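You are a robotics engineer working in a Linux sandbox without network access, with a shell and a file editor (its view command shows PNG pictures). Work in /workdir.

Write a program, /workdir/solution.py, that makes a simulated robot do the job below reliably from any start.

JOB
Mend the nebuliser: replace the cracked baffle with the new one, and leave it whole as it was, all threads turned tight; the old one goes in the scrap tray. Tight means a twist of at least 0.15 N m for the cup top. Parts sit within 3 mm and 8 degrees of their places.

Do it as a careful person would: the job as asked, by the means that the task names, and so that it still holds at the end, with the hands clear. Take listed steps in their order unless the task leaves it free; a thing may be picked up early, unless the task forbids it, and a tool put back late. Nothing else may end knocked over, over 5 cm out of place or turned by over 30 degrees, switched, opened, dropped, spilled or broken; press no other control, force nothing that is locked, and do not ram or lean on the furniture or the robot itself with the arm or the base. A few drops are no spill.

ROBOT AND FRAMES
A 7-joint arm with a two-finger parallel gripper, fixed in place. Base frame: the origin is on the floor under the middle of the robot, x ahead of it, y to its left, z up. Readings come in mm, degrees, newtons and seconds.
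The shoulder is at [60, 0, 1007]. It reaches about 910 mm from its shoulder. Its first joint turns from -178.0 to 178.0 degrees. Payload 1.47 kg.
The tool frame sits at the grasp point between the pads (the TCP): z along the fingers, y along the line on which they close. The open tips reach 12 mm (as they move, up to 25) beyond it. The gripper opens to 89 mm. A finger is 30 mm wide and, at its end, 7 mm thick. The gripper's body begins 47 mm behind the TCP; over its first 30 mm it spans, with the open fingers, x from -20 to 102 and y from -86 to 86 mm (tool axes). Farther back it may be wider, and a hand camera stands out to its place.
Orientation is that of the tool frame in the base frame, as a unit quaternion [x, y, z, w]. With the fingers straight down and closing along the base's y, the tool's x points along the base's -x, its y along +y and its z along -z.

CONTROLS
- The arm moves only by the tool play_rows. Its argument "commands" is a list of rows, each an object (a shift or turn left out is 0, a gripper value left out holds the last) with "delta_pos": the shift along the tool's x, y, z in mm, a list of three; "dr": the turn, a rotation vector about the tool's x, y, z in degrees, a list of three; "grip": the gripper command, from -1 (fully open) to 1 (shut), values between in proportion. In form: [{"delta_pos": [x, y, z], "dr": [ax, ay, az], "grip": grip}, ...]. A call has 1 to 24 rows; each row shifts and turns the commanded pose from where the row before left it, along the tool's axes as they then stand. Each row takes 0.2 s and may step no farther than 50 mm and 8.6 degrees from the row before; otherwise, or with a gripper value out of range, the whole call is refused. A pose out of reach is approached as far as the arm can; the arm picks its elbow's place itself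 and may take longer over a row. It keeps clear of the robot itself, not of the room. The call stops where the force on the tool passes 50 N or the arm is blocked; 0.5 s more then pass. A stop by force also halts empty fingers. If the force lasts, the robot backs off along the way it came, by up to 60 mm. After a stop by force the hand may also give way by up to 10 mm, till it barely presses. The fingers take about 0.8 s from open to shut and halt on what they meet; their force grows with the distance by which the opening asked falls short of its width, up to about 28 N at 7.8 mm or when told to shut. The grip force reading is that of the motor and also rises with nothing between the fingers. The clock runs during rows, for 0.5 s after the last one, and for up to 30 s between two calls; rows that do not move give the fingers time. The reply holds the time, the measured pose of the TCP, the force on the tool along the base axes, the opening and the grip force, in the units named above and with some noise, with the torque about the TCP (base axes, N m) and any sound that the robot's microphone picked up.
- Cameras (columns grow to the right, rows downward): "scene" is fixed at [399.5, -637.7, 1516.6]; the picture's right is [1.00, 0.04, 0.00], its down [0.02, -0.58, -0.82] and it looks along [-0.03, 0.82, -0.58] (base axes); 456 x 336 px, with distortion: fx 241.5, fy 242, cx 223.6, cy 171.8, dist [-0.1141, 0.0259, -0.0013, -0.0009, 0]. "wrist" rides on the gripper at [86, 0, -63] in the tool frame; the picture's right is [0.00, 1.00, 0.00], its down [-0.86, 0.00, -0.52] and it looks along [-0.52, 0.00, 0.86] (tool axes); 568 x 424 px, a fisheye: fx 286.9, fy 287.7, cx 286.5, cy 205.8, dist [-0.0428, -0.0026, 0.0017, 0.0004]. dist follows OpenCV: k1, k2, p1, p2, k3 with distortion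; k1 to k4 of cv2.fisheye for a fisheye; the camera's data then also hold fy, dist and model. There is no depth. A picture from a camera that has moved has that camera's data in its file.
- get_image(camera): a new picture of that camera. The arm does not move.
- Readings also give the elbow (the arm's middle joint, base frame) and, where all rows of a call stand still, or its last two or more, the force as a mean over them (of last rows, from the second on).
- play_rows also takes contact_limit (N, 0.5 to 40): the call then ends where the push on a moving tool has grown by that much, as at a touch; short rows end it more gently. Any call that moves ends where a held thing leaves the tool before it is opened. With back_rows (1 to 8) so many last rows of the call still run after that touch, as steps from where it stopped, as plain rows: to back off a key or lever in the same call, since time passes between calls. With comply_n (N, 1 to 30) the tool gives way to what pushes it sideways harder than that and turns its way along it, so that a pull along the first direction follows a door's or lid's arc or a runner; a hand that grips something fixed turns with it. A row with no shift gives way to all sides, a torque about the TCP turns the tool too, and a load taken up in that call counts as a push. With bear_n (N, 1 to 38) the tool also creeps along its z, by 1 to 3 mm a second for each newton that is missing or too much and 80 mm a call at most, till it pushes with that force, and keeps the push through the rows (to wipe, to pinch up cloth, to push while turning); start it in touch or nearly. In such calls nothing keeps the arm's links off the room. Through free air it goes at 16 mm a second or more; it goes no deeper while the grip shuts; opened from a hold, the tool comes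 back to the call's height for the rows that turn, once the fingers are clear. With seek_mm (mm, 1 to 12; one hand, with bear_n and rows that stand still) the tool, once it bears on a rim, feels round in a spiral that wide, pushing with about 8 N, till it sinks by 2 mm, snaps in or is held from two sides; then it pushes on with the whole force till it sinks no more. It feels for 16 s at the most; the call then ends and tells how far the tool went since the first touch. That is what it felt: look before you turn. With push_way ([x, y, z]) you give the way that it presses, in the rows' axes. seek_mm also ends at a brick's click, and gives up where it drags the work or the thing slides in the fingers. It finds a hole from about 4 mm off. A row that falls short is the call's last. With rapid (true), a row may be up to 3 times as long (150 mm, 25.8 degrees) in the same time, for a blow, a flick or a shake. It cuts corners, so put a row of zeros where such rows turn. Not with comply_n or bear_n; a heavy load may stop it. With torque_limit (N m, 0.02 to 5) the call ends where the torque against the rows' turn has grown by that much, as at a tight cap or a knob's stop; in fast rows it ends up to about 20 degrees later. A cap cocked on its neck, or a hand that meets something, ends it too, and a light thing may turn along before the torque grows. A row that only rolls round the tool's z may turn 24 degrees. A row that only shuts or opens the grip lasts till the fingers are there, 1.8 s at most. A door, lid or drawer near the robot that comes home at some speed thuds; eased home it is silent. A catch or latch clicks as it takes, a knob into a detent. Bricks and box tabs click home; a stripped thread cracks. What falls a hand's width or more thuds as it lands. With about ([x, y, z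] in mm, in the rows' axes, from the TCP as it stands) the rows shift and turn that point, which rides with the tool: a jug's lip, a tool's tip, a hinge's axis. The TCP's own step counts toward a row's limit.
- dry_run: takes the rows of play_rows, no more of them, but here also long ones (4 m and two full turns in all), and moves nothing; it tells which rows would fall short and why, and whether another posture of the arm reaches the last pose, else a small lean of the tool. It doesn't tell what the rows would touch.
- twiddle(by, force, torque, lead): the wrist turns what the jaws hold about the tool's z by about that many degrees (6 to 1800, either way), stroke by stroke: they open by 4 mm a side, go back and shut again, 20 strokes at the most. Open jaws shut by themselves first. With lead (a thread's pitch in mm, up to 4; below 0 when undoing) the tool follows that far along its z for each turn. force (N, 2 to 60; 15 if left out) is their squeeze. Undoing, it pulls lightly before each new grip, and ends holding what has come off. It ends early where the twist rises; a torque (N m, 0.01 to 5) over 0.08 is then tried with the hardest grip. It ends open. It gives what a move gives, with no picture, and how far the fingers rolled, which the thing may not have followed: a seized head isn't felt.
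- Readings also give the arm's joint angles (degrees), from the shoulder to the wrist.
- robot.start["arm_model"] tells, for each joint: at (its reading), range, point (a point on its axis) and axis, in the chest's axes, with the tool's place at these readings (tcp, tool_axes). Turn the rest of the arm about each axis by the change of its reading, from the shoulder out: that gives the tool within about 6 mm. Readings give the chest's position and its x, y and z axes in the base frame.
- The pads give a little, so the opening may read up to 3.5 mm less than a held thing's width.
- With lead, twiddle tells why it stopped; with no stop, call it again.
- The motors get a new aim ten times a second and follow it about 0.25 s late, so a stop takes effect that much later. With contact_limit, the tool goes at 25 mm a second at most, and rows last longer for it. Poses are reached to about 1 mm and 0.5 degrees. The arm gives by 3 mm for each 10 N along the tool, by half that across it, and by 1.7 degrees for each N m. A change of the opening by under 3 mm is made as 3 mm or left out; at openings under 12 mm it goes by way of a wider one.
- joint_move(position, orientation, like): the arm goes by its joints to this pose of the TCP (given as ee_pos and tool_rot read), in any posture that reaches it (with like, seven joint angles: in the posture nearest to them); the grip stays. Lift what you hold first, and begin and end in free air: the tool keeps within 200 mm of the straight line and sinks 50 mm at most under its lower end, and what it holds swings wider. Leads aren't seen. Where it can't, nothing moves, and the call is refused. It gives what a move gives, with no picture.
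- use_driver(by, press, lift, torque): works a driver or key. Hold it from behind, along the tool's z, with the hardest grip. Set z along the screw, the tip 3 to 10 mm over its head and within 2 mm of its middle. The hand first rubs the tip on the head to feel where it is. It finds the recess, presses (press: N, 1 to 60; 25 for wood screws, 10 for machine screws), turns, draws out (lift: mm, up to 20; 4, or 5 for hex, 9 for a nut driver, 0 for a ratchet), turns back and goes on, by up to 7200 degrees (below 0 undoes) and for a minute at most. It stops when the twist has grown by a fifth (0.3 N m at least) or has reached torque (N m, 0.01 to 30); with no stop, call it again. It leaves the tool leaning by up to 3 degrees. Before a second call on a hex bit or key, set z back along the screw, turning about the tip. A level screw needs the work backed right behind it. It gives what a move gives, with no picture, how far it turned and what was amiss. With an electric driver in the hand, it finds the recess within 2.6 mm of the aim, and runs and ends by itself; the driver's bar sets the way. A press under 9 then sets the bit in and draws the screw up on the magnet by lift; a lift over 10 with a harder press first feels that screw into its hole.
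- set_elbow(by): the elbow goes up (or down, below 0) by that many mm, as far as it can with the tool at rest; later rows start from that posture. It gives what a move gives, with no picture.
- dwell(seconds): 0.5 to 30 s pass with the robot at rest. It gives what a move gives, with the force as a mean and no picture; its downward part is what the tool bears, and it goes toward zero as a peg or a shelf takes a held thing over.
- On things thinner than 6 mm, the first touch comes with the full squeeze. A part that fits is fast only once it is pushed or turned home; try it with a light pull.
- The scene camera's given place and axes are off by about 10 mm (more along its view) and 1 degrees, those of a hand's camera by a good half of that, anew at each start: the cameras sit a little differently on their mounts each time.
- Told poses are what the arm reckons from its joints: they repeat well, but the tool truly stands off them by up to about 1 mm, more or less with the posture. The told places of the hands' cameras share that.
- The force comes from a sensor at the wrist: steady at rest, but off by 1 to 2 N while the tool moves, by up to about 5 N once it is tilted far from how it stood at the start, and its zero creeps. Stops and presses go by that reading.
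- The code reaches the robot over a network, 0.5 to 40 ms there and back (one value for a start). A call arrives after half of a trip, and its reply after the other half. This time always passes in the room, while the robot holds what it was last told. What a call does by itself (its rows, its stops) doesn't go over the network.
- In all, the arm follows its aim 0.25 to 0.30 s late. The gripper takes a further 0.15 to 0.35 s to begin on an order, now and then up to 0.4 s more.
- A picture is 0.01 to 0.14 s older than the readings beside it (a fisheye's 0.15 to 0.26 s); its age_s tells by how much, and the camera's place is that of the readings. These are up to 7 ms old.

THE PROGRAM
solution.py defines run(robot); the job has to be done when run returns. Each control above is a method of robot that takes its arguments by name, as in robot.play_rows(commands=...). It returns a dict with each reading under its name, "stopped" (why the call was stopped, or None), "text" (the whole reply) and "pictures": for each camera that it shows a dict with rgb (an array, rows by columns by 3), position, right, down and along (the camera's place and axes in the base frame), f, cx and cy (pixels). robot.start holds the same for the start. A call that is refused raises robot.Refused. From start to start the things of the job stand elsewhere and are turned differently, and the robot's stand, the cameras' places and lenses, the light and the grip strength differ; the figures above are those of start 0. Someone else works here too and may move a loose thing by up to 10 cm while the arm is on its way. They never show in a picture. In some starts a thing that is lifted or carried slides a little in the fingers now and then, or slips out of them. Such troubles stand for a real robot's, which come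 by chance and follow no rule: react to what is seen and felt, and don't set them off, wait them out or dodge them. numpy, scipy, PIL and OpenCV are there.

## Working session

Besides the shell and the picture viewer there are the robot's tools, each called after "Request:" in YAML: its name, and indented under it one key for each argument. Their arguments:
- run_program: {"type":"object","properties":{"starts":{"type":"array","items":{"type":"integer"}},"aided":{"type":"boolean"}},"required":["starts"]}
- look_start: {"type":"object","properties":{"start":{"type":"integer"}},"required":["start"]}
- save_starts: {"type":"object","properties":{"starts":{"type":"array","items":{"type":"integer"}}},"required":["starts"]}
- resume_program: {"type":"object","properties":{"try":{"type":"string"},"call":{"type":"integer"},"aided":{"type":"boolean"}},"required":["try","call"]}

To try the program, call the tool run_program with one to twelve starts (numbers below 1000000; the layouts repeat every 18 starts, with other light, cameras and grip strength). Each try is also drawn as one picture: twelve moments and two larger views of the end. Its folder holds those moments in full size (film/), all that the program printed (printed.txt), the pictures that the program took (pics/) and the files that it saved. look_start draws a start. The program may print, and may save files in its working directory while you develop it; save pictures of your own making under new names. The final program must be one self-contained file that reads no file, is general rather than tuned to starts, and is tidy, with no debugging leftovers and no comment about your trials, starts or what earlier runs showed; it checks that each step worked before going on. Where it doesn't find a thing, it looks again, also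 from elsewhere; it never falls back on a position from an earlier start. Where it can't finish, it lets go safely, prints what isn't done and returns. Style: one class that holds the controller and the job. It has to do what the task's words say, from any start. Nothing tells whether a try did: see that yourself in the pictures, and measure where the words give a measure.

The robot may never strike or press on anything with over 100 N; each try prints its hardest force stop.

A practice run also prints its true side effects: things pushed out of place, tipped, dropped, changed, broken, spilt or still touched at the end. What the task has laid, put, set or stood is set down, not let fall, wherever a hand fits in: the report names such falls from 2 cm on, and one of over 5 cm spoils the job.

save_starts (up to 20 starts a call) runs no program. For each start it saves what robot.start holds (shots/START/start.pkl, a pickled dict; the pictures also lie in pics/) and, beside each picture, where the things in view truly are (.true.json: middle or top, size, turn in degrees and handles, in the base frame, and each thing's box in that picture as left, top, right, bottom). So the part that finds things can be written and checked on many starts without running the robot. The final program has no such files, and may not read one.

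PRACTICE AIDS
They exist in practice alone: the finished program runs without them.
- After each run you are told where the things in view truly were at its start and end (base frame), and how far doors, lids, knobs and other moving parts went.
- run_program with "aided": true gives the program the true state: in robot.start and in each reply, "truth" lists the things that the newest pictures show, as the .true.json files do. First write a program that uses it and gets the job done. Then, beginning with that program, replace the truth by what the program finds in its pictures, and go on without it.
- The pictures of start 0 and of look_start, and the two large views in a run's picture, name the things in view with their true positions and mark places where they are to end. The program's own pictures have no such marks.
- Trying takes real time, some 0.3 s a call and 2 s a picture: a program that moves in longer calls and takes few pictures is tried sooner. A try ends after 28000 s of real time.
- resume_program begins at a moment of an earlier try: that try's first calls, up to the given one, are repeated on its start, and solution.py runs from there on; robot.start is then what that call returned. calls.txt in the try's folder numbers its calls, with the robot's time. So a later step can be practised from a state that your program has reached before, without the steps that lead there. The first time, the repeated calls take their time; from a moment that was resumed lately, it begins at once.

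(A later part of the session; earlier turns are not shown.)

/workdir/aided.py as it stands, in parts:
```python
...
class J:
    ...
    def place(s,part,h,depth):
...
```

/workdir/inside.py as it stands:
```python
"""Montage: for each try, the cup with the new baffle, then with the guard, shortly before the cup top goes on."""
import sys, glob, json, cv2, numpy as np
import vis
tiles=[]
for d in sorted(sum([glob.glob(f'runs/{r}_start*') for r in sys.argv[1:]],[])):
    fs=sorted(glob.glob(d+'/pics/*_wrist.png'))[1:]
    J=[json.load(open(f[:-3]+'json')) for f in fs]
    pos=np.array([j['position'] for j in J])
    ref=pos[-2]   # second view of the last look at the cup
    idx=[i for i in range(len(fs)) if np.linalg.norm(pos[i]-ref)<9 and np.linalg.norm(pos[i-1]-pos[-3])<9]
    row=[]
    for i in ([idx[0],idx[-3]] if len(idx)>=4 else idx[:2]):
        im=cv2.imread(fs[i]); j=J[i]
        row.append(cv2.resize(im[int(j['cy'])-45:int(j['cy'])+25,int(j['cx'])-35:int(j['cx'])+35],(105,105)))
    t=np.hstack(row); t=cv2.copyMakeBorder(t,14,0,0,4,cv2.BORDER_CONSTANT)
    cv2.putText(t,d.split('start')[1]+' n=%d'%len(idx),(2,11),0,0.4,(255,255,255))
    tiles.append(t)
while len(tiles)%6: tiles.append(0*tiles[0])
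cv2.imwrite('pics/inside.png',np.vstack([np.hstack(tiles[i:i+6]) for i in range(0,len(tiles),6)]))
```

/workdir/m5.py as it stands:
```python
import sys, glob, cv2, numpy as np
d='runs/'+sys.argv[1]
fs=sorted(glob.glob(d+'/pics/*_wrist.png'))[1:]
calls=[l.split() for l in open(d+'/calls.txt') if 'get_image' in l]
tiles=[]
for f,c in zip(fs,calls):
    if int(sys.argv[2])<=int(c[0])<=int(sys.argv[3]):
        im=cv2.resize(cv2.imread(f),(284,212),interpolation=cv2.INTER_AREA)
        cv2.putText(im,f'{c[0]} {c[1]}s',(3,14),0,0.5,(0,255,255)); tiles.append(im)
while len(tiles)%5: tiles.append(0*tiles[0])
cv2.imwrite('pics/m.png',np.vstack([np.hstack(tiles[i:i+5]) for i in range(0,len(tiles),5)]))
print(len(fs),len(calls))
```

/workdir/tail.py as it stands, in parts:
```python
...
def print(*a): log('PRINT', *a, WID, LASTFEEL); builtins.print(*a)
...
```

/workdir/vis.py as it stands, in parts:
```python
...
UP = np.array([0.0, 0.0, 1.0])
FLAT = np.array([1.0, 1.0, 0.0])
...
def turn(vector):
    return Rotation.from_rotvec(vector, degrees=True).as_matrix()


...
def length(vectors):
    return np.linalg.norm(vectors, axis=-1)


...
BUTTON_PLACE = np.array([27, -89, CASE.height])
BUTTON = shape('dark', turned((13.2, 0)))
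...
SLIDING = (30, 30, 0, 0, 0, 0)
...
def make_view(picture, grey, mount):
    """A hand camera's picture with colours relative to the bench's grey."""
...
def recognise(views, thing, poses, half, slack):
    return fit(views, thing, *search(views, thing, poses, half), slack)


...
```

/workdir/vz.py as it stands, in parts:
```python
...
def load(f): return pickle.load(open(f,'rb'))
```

View /workdir/pics/m.png

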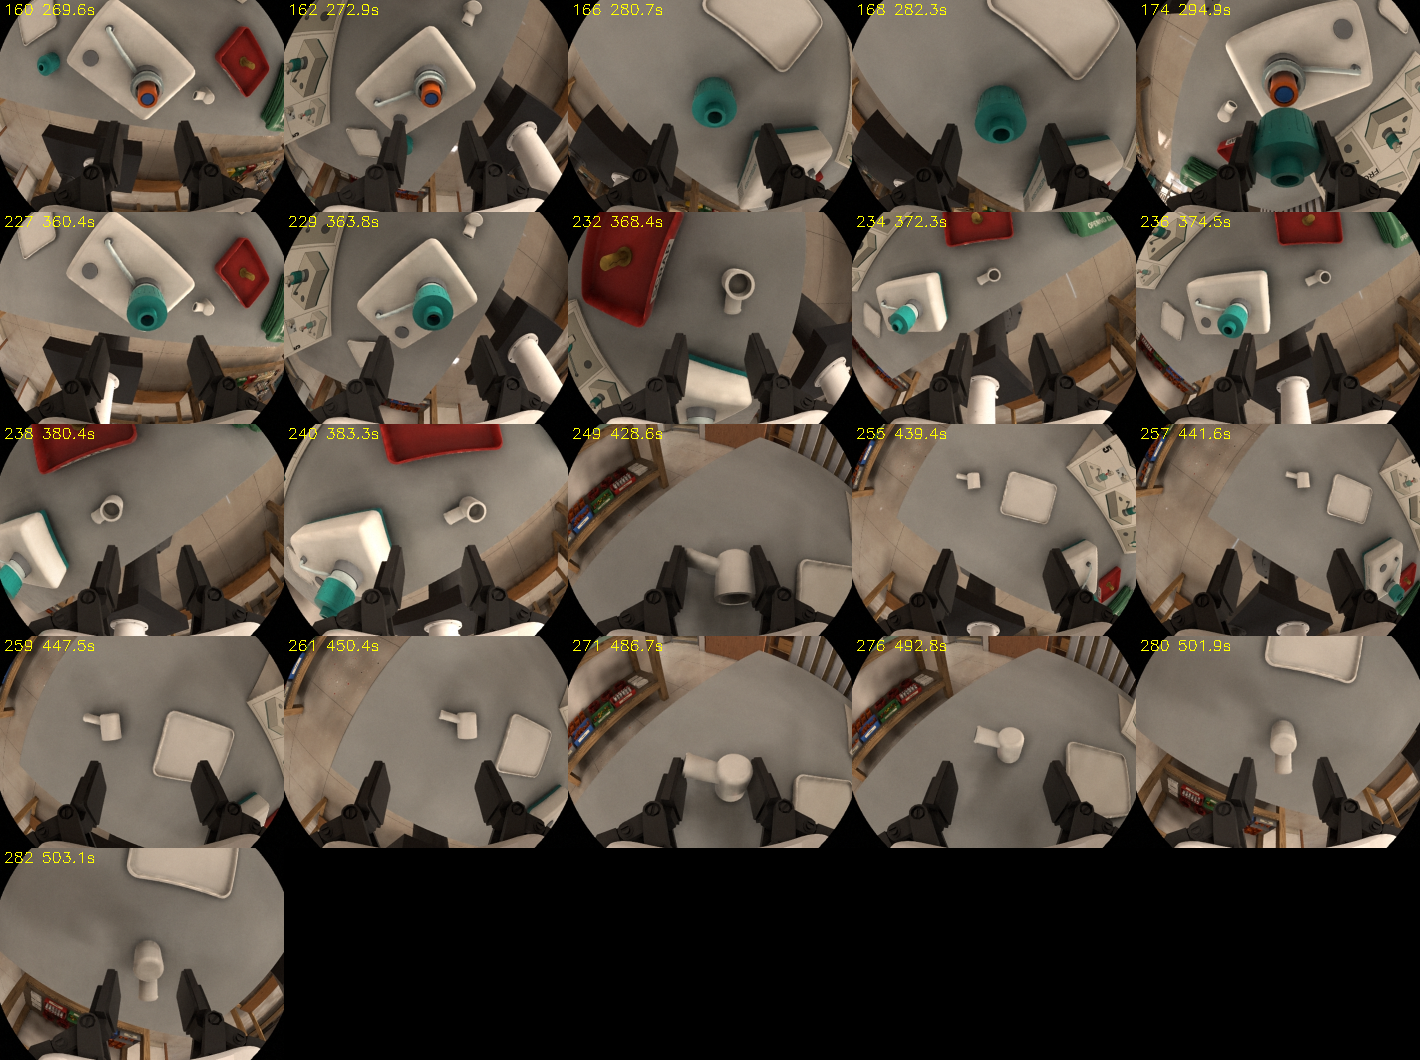

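```bash
cd /workdir && sed -i 's/(284,212)/(W,W*212\/\/284)/; s/^tiles=\[\]/tiles=[]; N=int(sys.argv[4]) if len(sys.argv)>4 else 5; W=1420\/\/N/; s/len(tiles)%5/len(tiles)%N/; s/tiles\[i:i+5\]) for i in range(0,len(tiles),5)/tiles[i:i+N]) for i in range(0,len(tiles),N)/' m5.py && python3 m5.py 035_start132 120 160 3; sed -n 118,160p runs/035_start132/calls.txt | awk '{printf "%s:%s:%s ", $1,$2,substr($4,1,1)}'
```

```text
63 63
118:199.0:p 119:199.0:g 120:199.1:g 121:205.0:p 122:205.0:g 123:206.6:p 124:206.6:g 125:209.3:p 126:210.5:p 127:215.8:p 128:218.3:p 129:218.4:g 130:219.9:p 131:221.7:p 132:222.6:p 133:223.3:p 134:224.0:p 135:228.4:p 136:229.7:p 137:231.7:p 138:234.0:p 139:234.0:g 140:237.4:p 141:237.4:g 142:239.0:p 143:242.4:p 144:242.4:g 145:244.0:p 146:244.0:g 147:246.8:p 148:247.5:p 149:248.2:p 150:250.1:p 151:255.4:p 152:256.1:p 153:256.1:g 154:257.7:p 155:258.6:p 156:263.9:p 157:265.3:p 158:267.2:p 159:269.6:p 160:269.6:g 
```

View /workdir/pics/m.png

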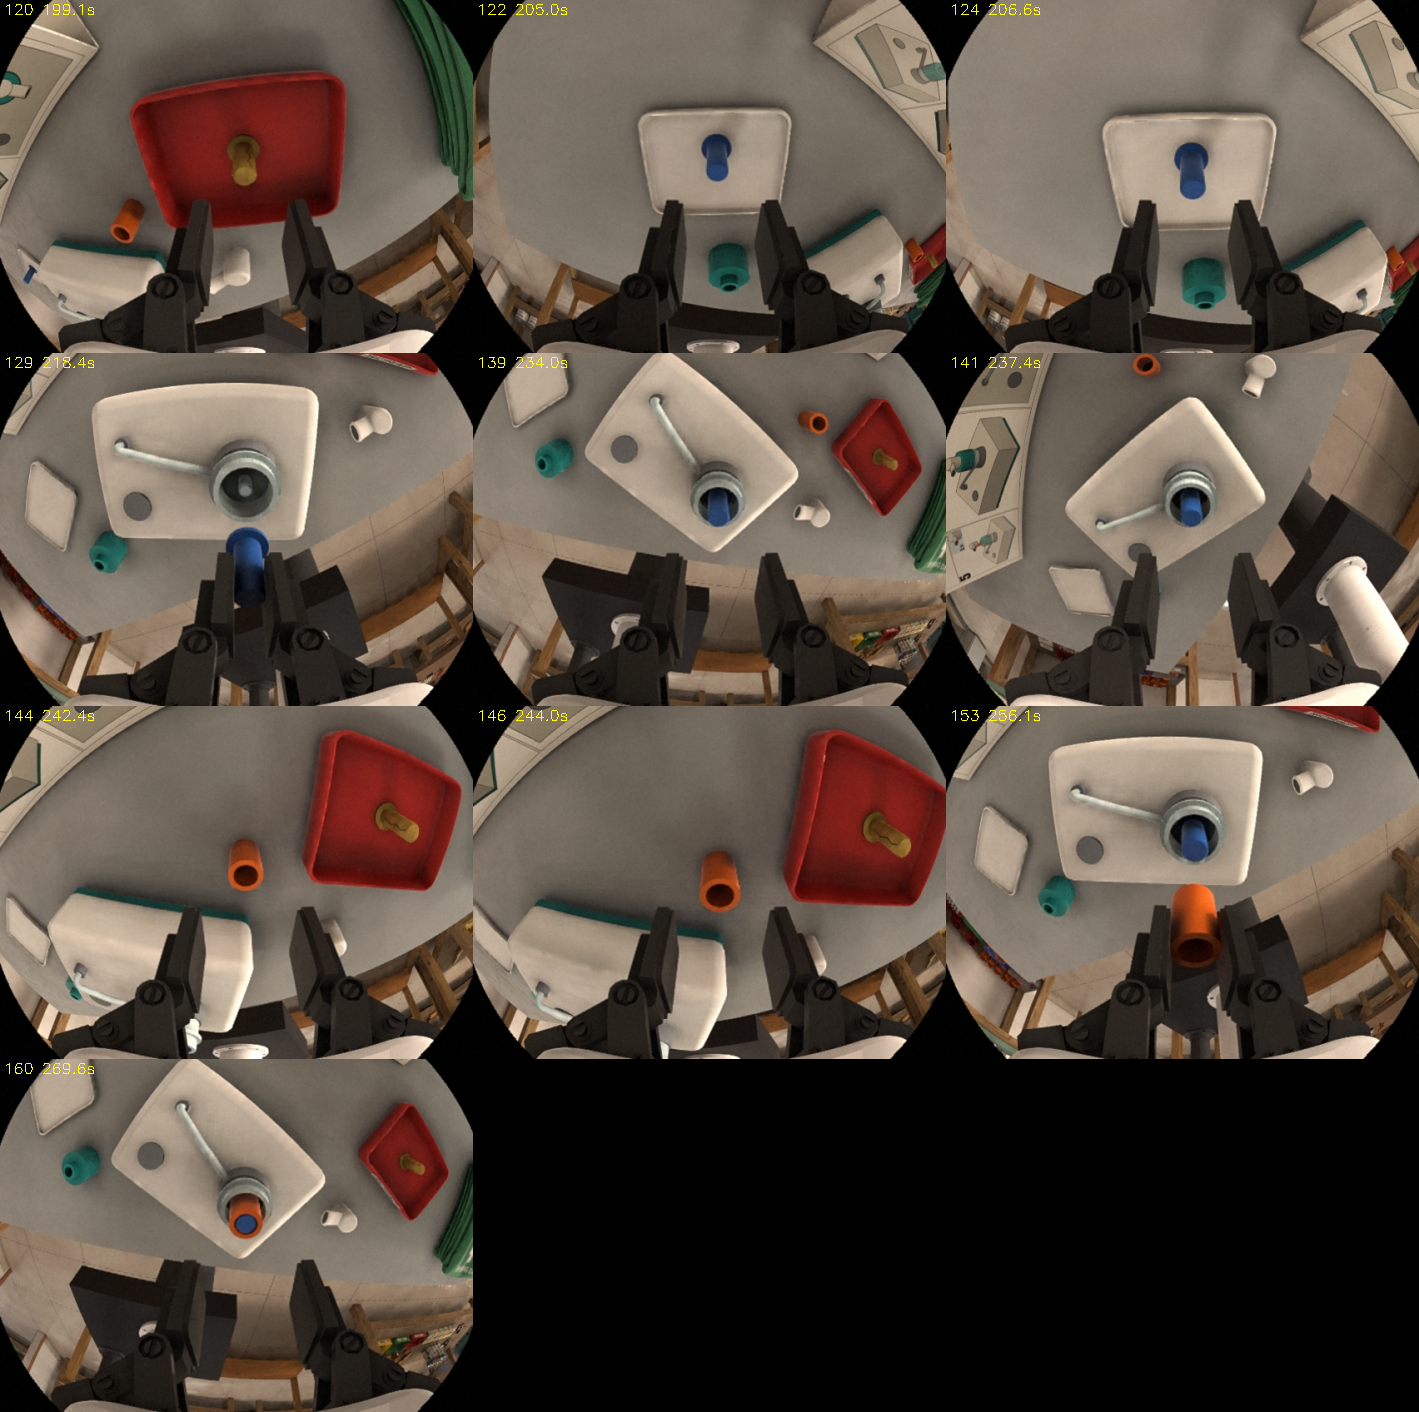

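```bash
cd /workdir && python3 m5.py 035_start132 227 232 3; sed -n 226,233p runs/035_start132/calls.txt; python3 - <<'EOF'
import glob,json
d='/workdir/runs/035_start132'
fs=sorted(glob.glob(d+'/pics/*_wrist.json'))[1:]
calls=[l.split() for l in open(d+'/calls.txt') if 'get_image' in l]
for f,c in zip(fs,calls):
    if c[0] in('46','227','229','232'):
        j=json.load(open(f)); print(c[0],f[-14:],j['position'],[round(x,2) for x in j['along']])
EOF
ls runs/035_start132/film
```

```text
63 63
226 360.4 s play_rows
227 360.4 s get_image
228 363.8 s play_rows
229 363.8 s get_image
230 365.2 s play_rows
231 368.4 s play_rows
232 368.4 s get_image
233 372.3 s play_rows
46 058_wrist.json [389.4, -318.2, 887.1] [0.04, 0.52, -0.86]
227 265_wrist.json [510.4, -77.7, 1018.1] [-0.51, -0.08, -0.86]
229 267_wrist.json [455.6, -172.3, 1018.0] [-0.17, 0.49, -0.86]
232 270_wrist.json [388.7, -317.8, 897.4] [0.04, 0.52, -0.86]
00_0s.png
01_29s.png
02_53s.png
03_87s.png
04_113s.png
05_142s.png
06_176s.png
07_218s.png
08_273s.png
09_356s.png
10_465s.png
11_569s.png
```

View /workdir/pics/m.png

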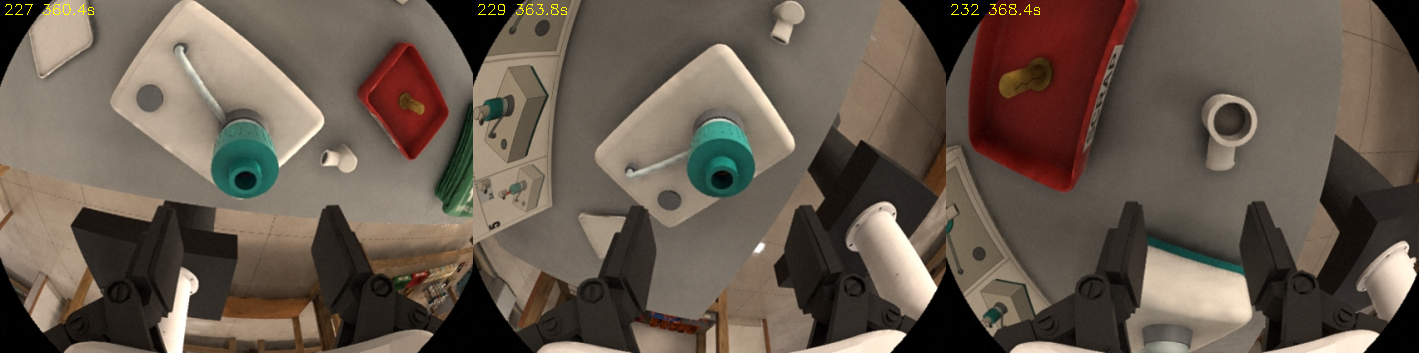

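```bash
cd /workdir && grep get_image runs/037_start311018/calls.txt | awk '{printf "%s ", $1}'; echo; python3 inside.py 037; python3 - <<'EOF'
import glob
for d in sorted(glob.glob('/workdir/runs/03[3567]_start*')):
    c=[int(l.split()[0]) for l in open(d+'/calls.txt') if 'get_image' in l]
    g=sorted((b-a,a) for a,b in zip(c,c[1:]))
    print(d.split('start')[1],len(c),g[-1][0],end=' | ')
EOF
```

```text
3 5 7 8 10 12 14 16 22 24 30 32 46 51 56 58 82 87 90 92 99 103 108 111 113 121 122 127 128 130 132 137 147 149 152 154 158 168 170 173 175 183 229 231 234 236 244 261 269 280 282 284 
120 51 47 | 121 51 49 | 122 53 44 | 123 51 48 | 124 51 47 | 125 51 45 | 126 56 50 | 127 58 53 | 128 51 45 | 129 51 48 | 130 51 47 | 131 51 49 | 132 63 53 | 133 51 53 | 134 51 49 | 135 57 47 | 136 51 50 | 137 57 50 | 138 51 48 | 139 57 49 | 140 51 47 | 141 52 46 | 142 51 56 | 143 56 45 | 20144 57 50 | 20145 70 45 | 20146 52 48 | 20147 51 43 | 20148 52 51 | 20149 51 48 | 20150 51 51 | 20151 51 50 | 20152 51 50 | 20153 51 53 | 20154 51 50 | 20155 51 47 | 178131 52 51 | 299146 57 48 | 311018 52 46 | 420161 51 52 | 452039 51 48 | 541176 51 46 | 573052 52 49 | 662191 51 50 | 694061 51 54 | 715086 51 51 | 836107 51 48 | 957116 51 51 | Traceback (most recent call last):
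  File "/workdir/inside.py", line 19, in <module>
    cv2.imwrite('pics/inside.png',np.vstack([np.hstack(tiles[i:i+6]) for i in range(0,len(tiles),6)]))
                                  ~~~~~~~~~^^^^^^^^^^^^^^^^^^^^^^^^^^^^^^^^^^^^^^^^^^^^^^^^^^^^^^^^^^
    return _nx.concatenate(arrs, 0, dtype=dtype, casting=casting)
           ~~~~~~~~~~~~~~~^^^^^^^^^^^^^^^^^^^^^^^^^^^^^^^^^^^^^^^
ValueError: all the input array dimensions except for the concatenation axis must match exactly, but along dimension 1, the array at index 0 has size 1179 and the array at index 1 has size 1284
```

View /workdir/pics/inside.png

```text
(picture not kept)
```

```bash
cd /workdir && sed -i 's/<9 and/<20 and/; s/\[-3\])<9\]/[-3])<20]/' inside.py && python3 inside.py 037; python3 - <<'EOF'
import glob,json,cv2,numpy as np
from vis import *
for d,cup,front in (('037_start311018',[529,-58,740],-189),('037_start573052',[514,-4,740],-168)):
    d='/workdir/runs/'+d; cup=np.array(cup,float)
    fs=sorted(glob.glob(d+'/pics/*_wrist.png'))[1:]
    calls=[l.split() for l in open(d+'/calls.txt') if 'get_image' in l]
    for f,c in zip(fs,calls):
        j=json.load(open(f[:-3]+'json')); j['rgb']=cv2.imread(f)[...,::-1]
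        v=make_view(j,120.,np.zeros(6))
        if length((v.eye-cup)*FLAT)>100 or v.eye[2]<930: continue
        b=recognise([v],BUTTON,[(cup+turn(UP*front)@BUTTON_PLACE,np.eye(3))],18,SLIDING)
        if b.match>0.7: print(c[0],np.round(b.place[:2]),end='; ')
    print('\n')
EOF
```

```text
7 [516.  36.]; 8 [516.  36.]; 10 [517.  37.]; 12 [515.  33.]; 14 [515.  33.]; 16 [517.  36.]; 30 [514.  36.]; 147 [514.  35.]; 168 [514.  36.]; 183 [516.  35.]; 229 [514.  35.]; 261 [523.  33.]; 280 [521.  32.]; 

7 [467.  80.]; 8 [467.  80.]; 10 [467.  80.]; 12 [465.  75.]; 14 [466.  78.]; 16 [470.  78.]; 22 [464.  80.]; 28 [464.  80.]; 30 [464.  81.]; 53 [470.  78.]; 85 [463.  80.]; 103 [464.  80.]; 138 [463.  77.]; 140 [466.  79.]; 162 [463.  77.]; 164 [466.  80.]; 225 [463.  78.]; 227 [466.  81.]; 266 [463.  78.]; 268 [466.  81.]; 
```

View /workdir/pics/inside.png

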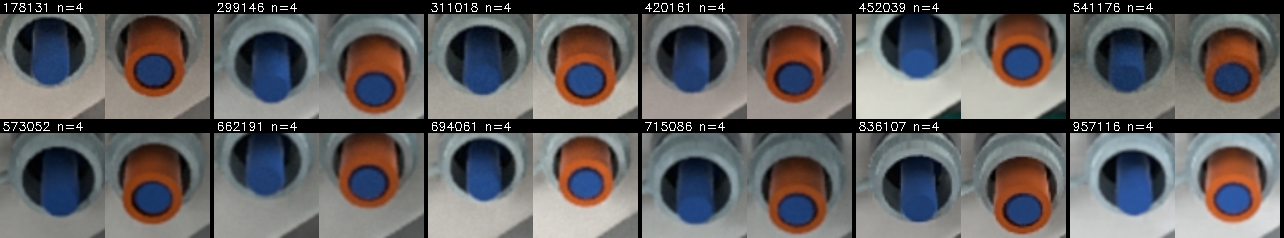

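```bash
cd /workdir && python3 - <<'EOF'
import glob,json,cv2,numpy as np
rows=[]
for d in ('033_start127','035_start135','035_start137','035_start139','035_start143','036_start20144','036_start20145','037_start299146'):
    n=d; d='/workdir/runs/'+d
    fs=sorted(glob.glob(d+'/pics/*_wrist.png'))[1:]
    calls=[int(l.split()[0]) for l in open(d+'/calls.txt') if 'get_image' in l]
    J=[json.load(open(f[:-3]+'json')) for f in fs]
    P=np.array([j['position'] for j in J]); A=np.array([j['along'] for j in J])
    pair=[i for i in range(8,len(fs)-1) if abs(np.linalg.norm(P[i]-P[i+1])-100)<12 and np.linalg.norm(A[i]-A[i+1])<0.03]
    first=[i for i in pair if i-2 not in pair]
    print(n,[calls[i] for i in first])
    for i in first:
        k=min(range(i-2),key=lambda k:np.linalg.norm(P[k]-P[i-1])+200*np.linalg.norm(A[k]-A[i-1]))
        r=[]
        for m in (k,i-1,i+2):
            im=cv2.resize(cv2.imread(fs[m]),(232,173),interpolation=cv2.INTER_AREA)
            cv2.putText(im,f'{n[9:]}:{calls[m]}',(3,14),0,0.5,(0,255,255)); r.append(im)
        rows.append(np.hstack(r))
if len(rows)%2: rows.append(0*rows[0])
cv2.imwrite('pics/m.png',np.vstack([np.hstack(rows[i:i+2]) for i in range(0,len(rows),2)]))
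EOF
md5sum solution.py final33.py runs/037_start662191/solution.py; grep -n "open(\|truth\|pickle\|imwrite" solution.py | head
```

```text
033_start127 [169]
035_start135 [151]
035_start137 [149]
035_start139 [150]
035_start143 [174]
036_start20144 [248]
036_start20145 [101, 250, 272]
037_start299146 [124]
701fa615eb94a2f8ca8fa9e61c0ebe69  solution.py
701fa615eb94a2f8ca8fa9e61c0ebe69  final33.py
701fa615eb94a2f8ca8fa9e61c0ebe69  runs/037_start662191/solution.py
```

View /workdir/pics/m.png

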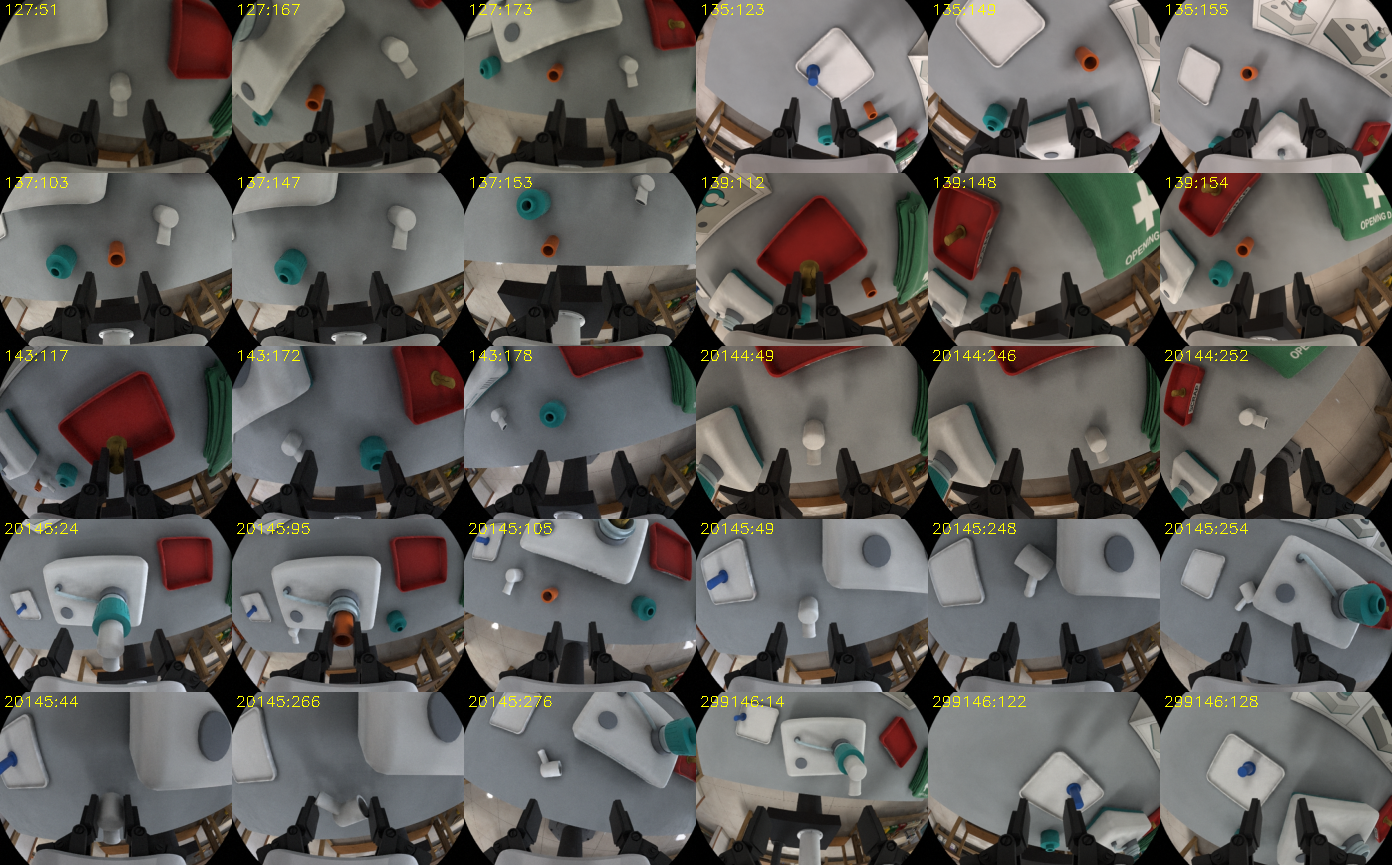

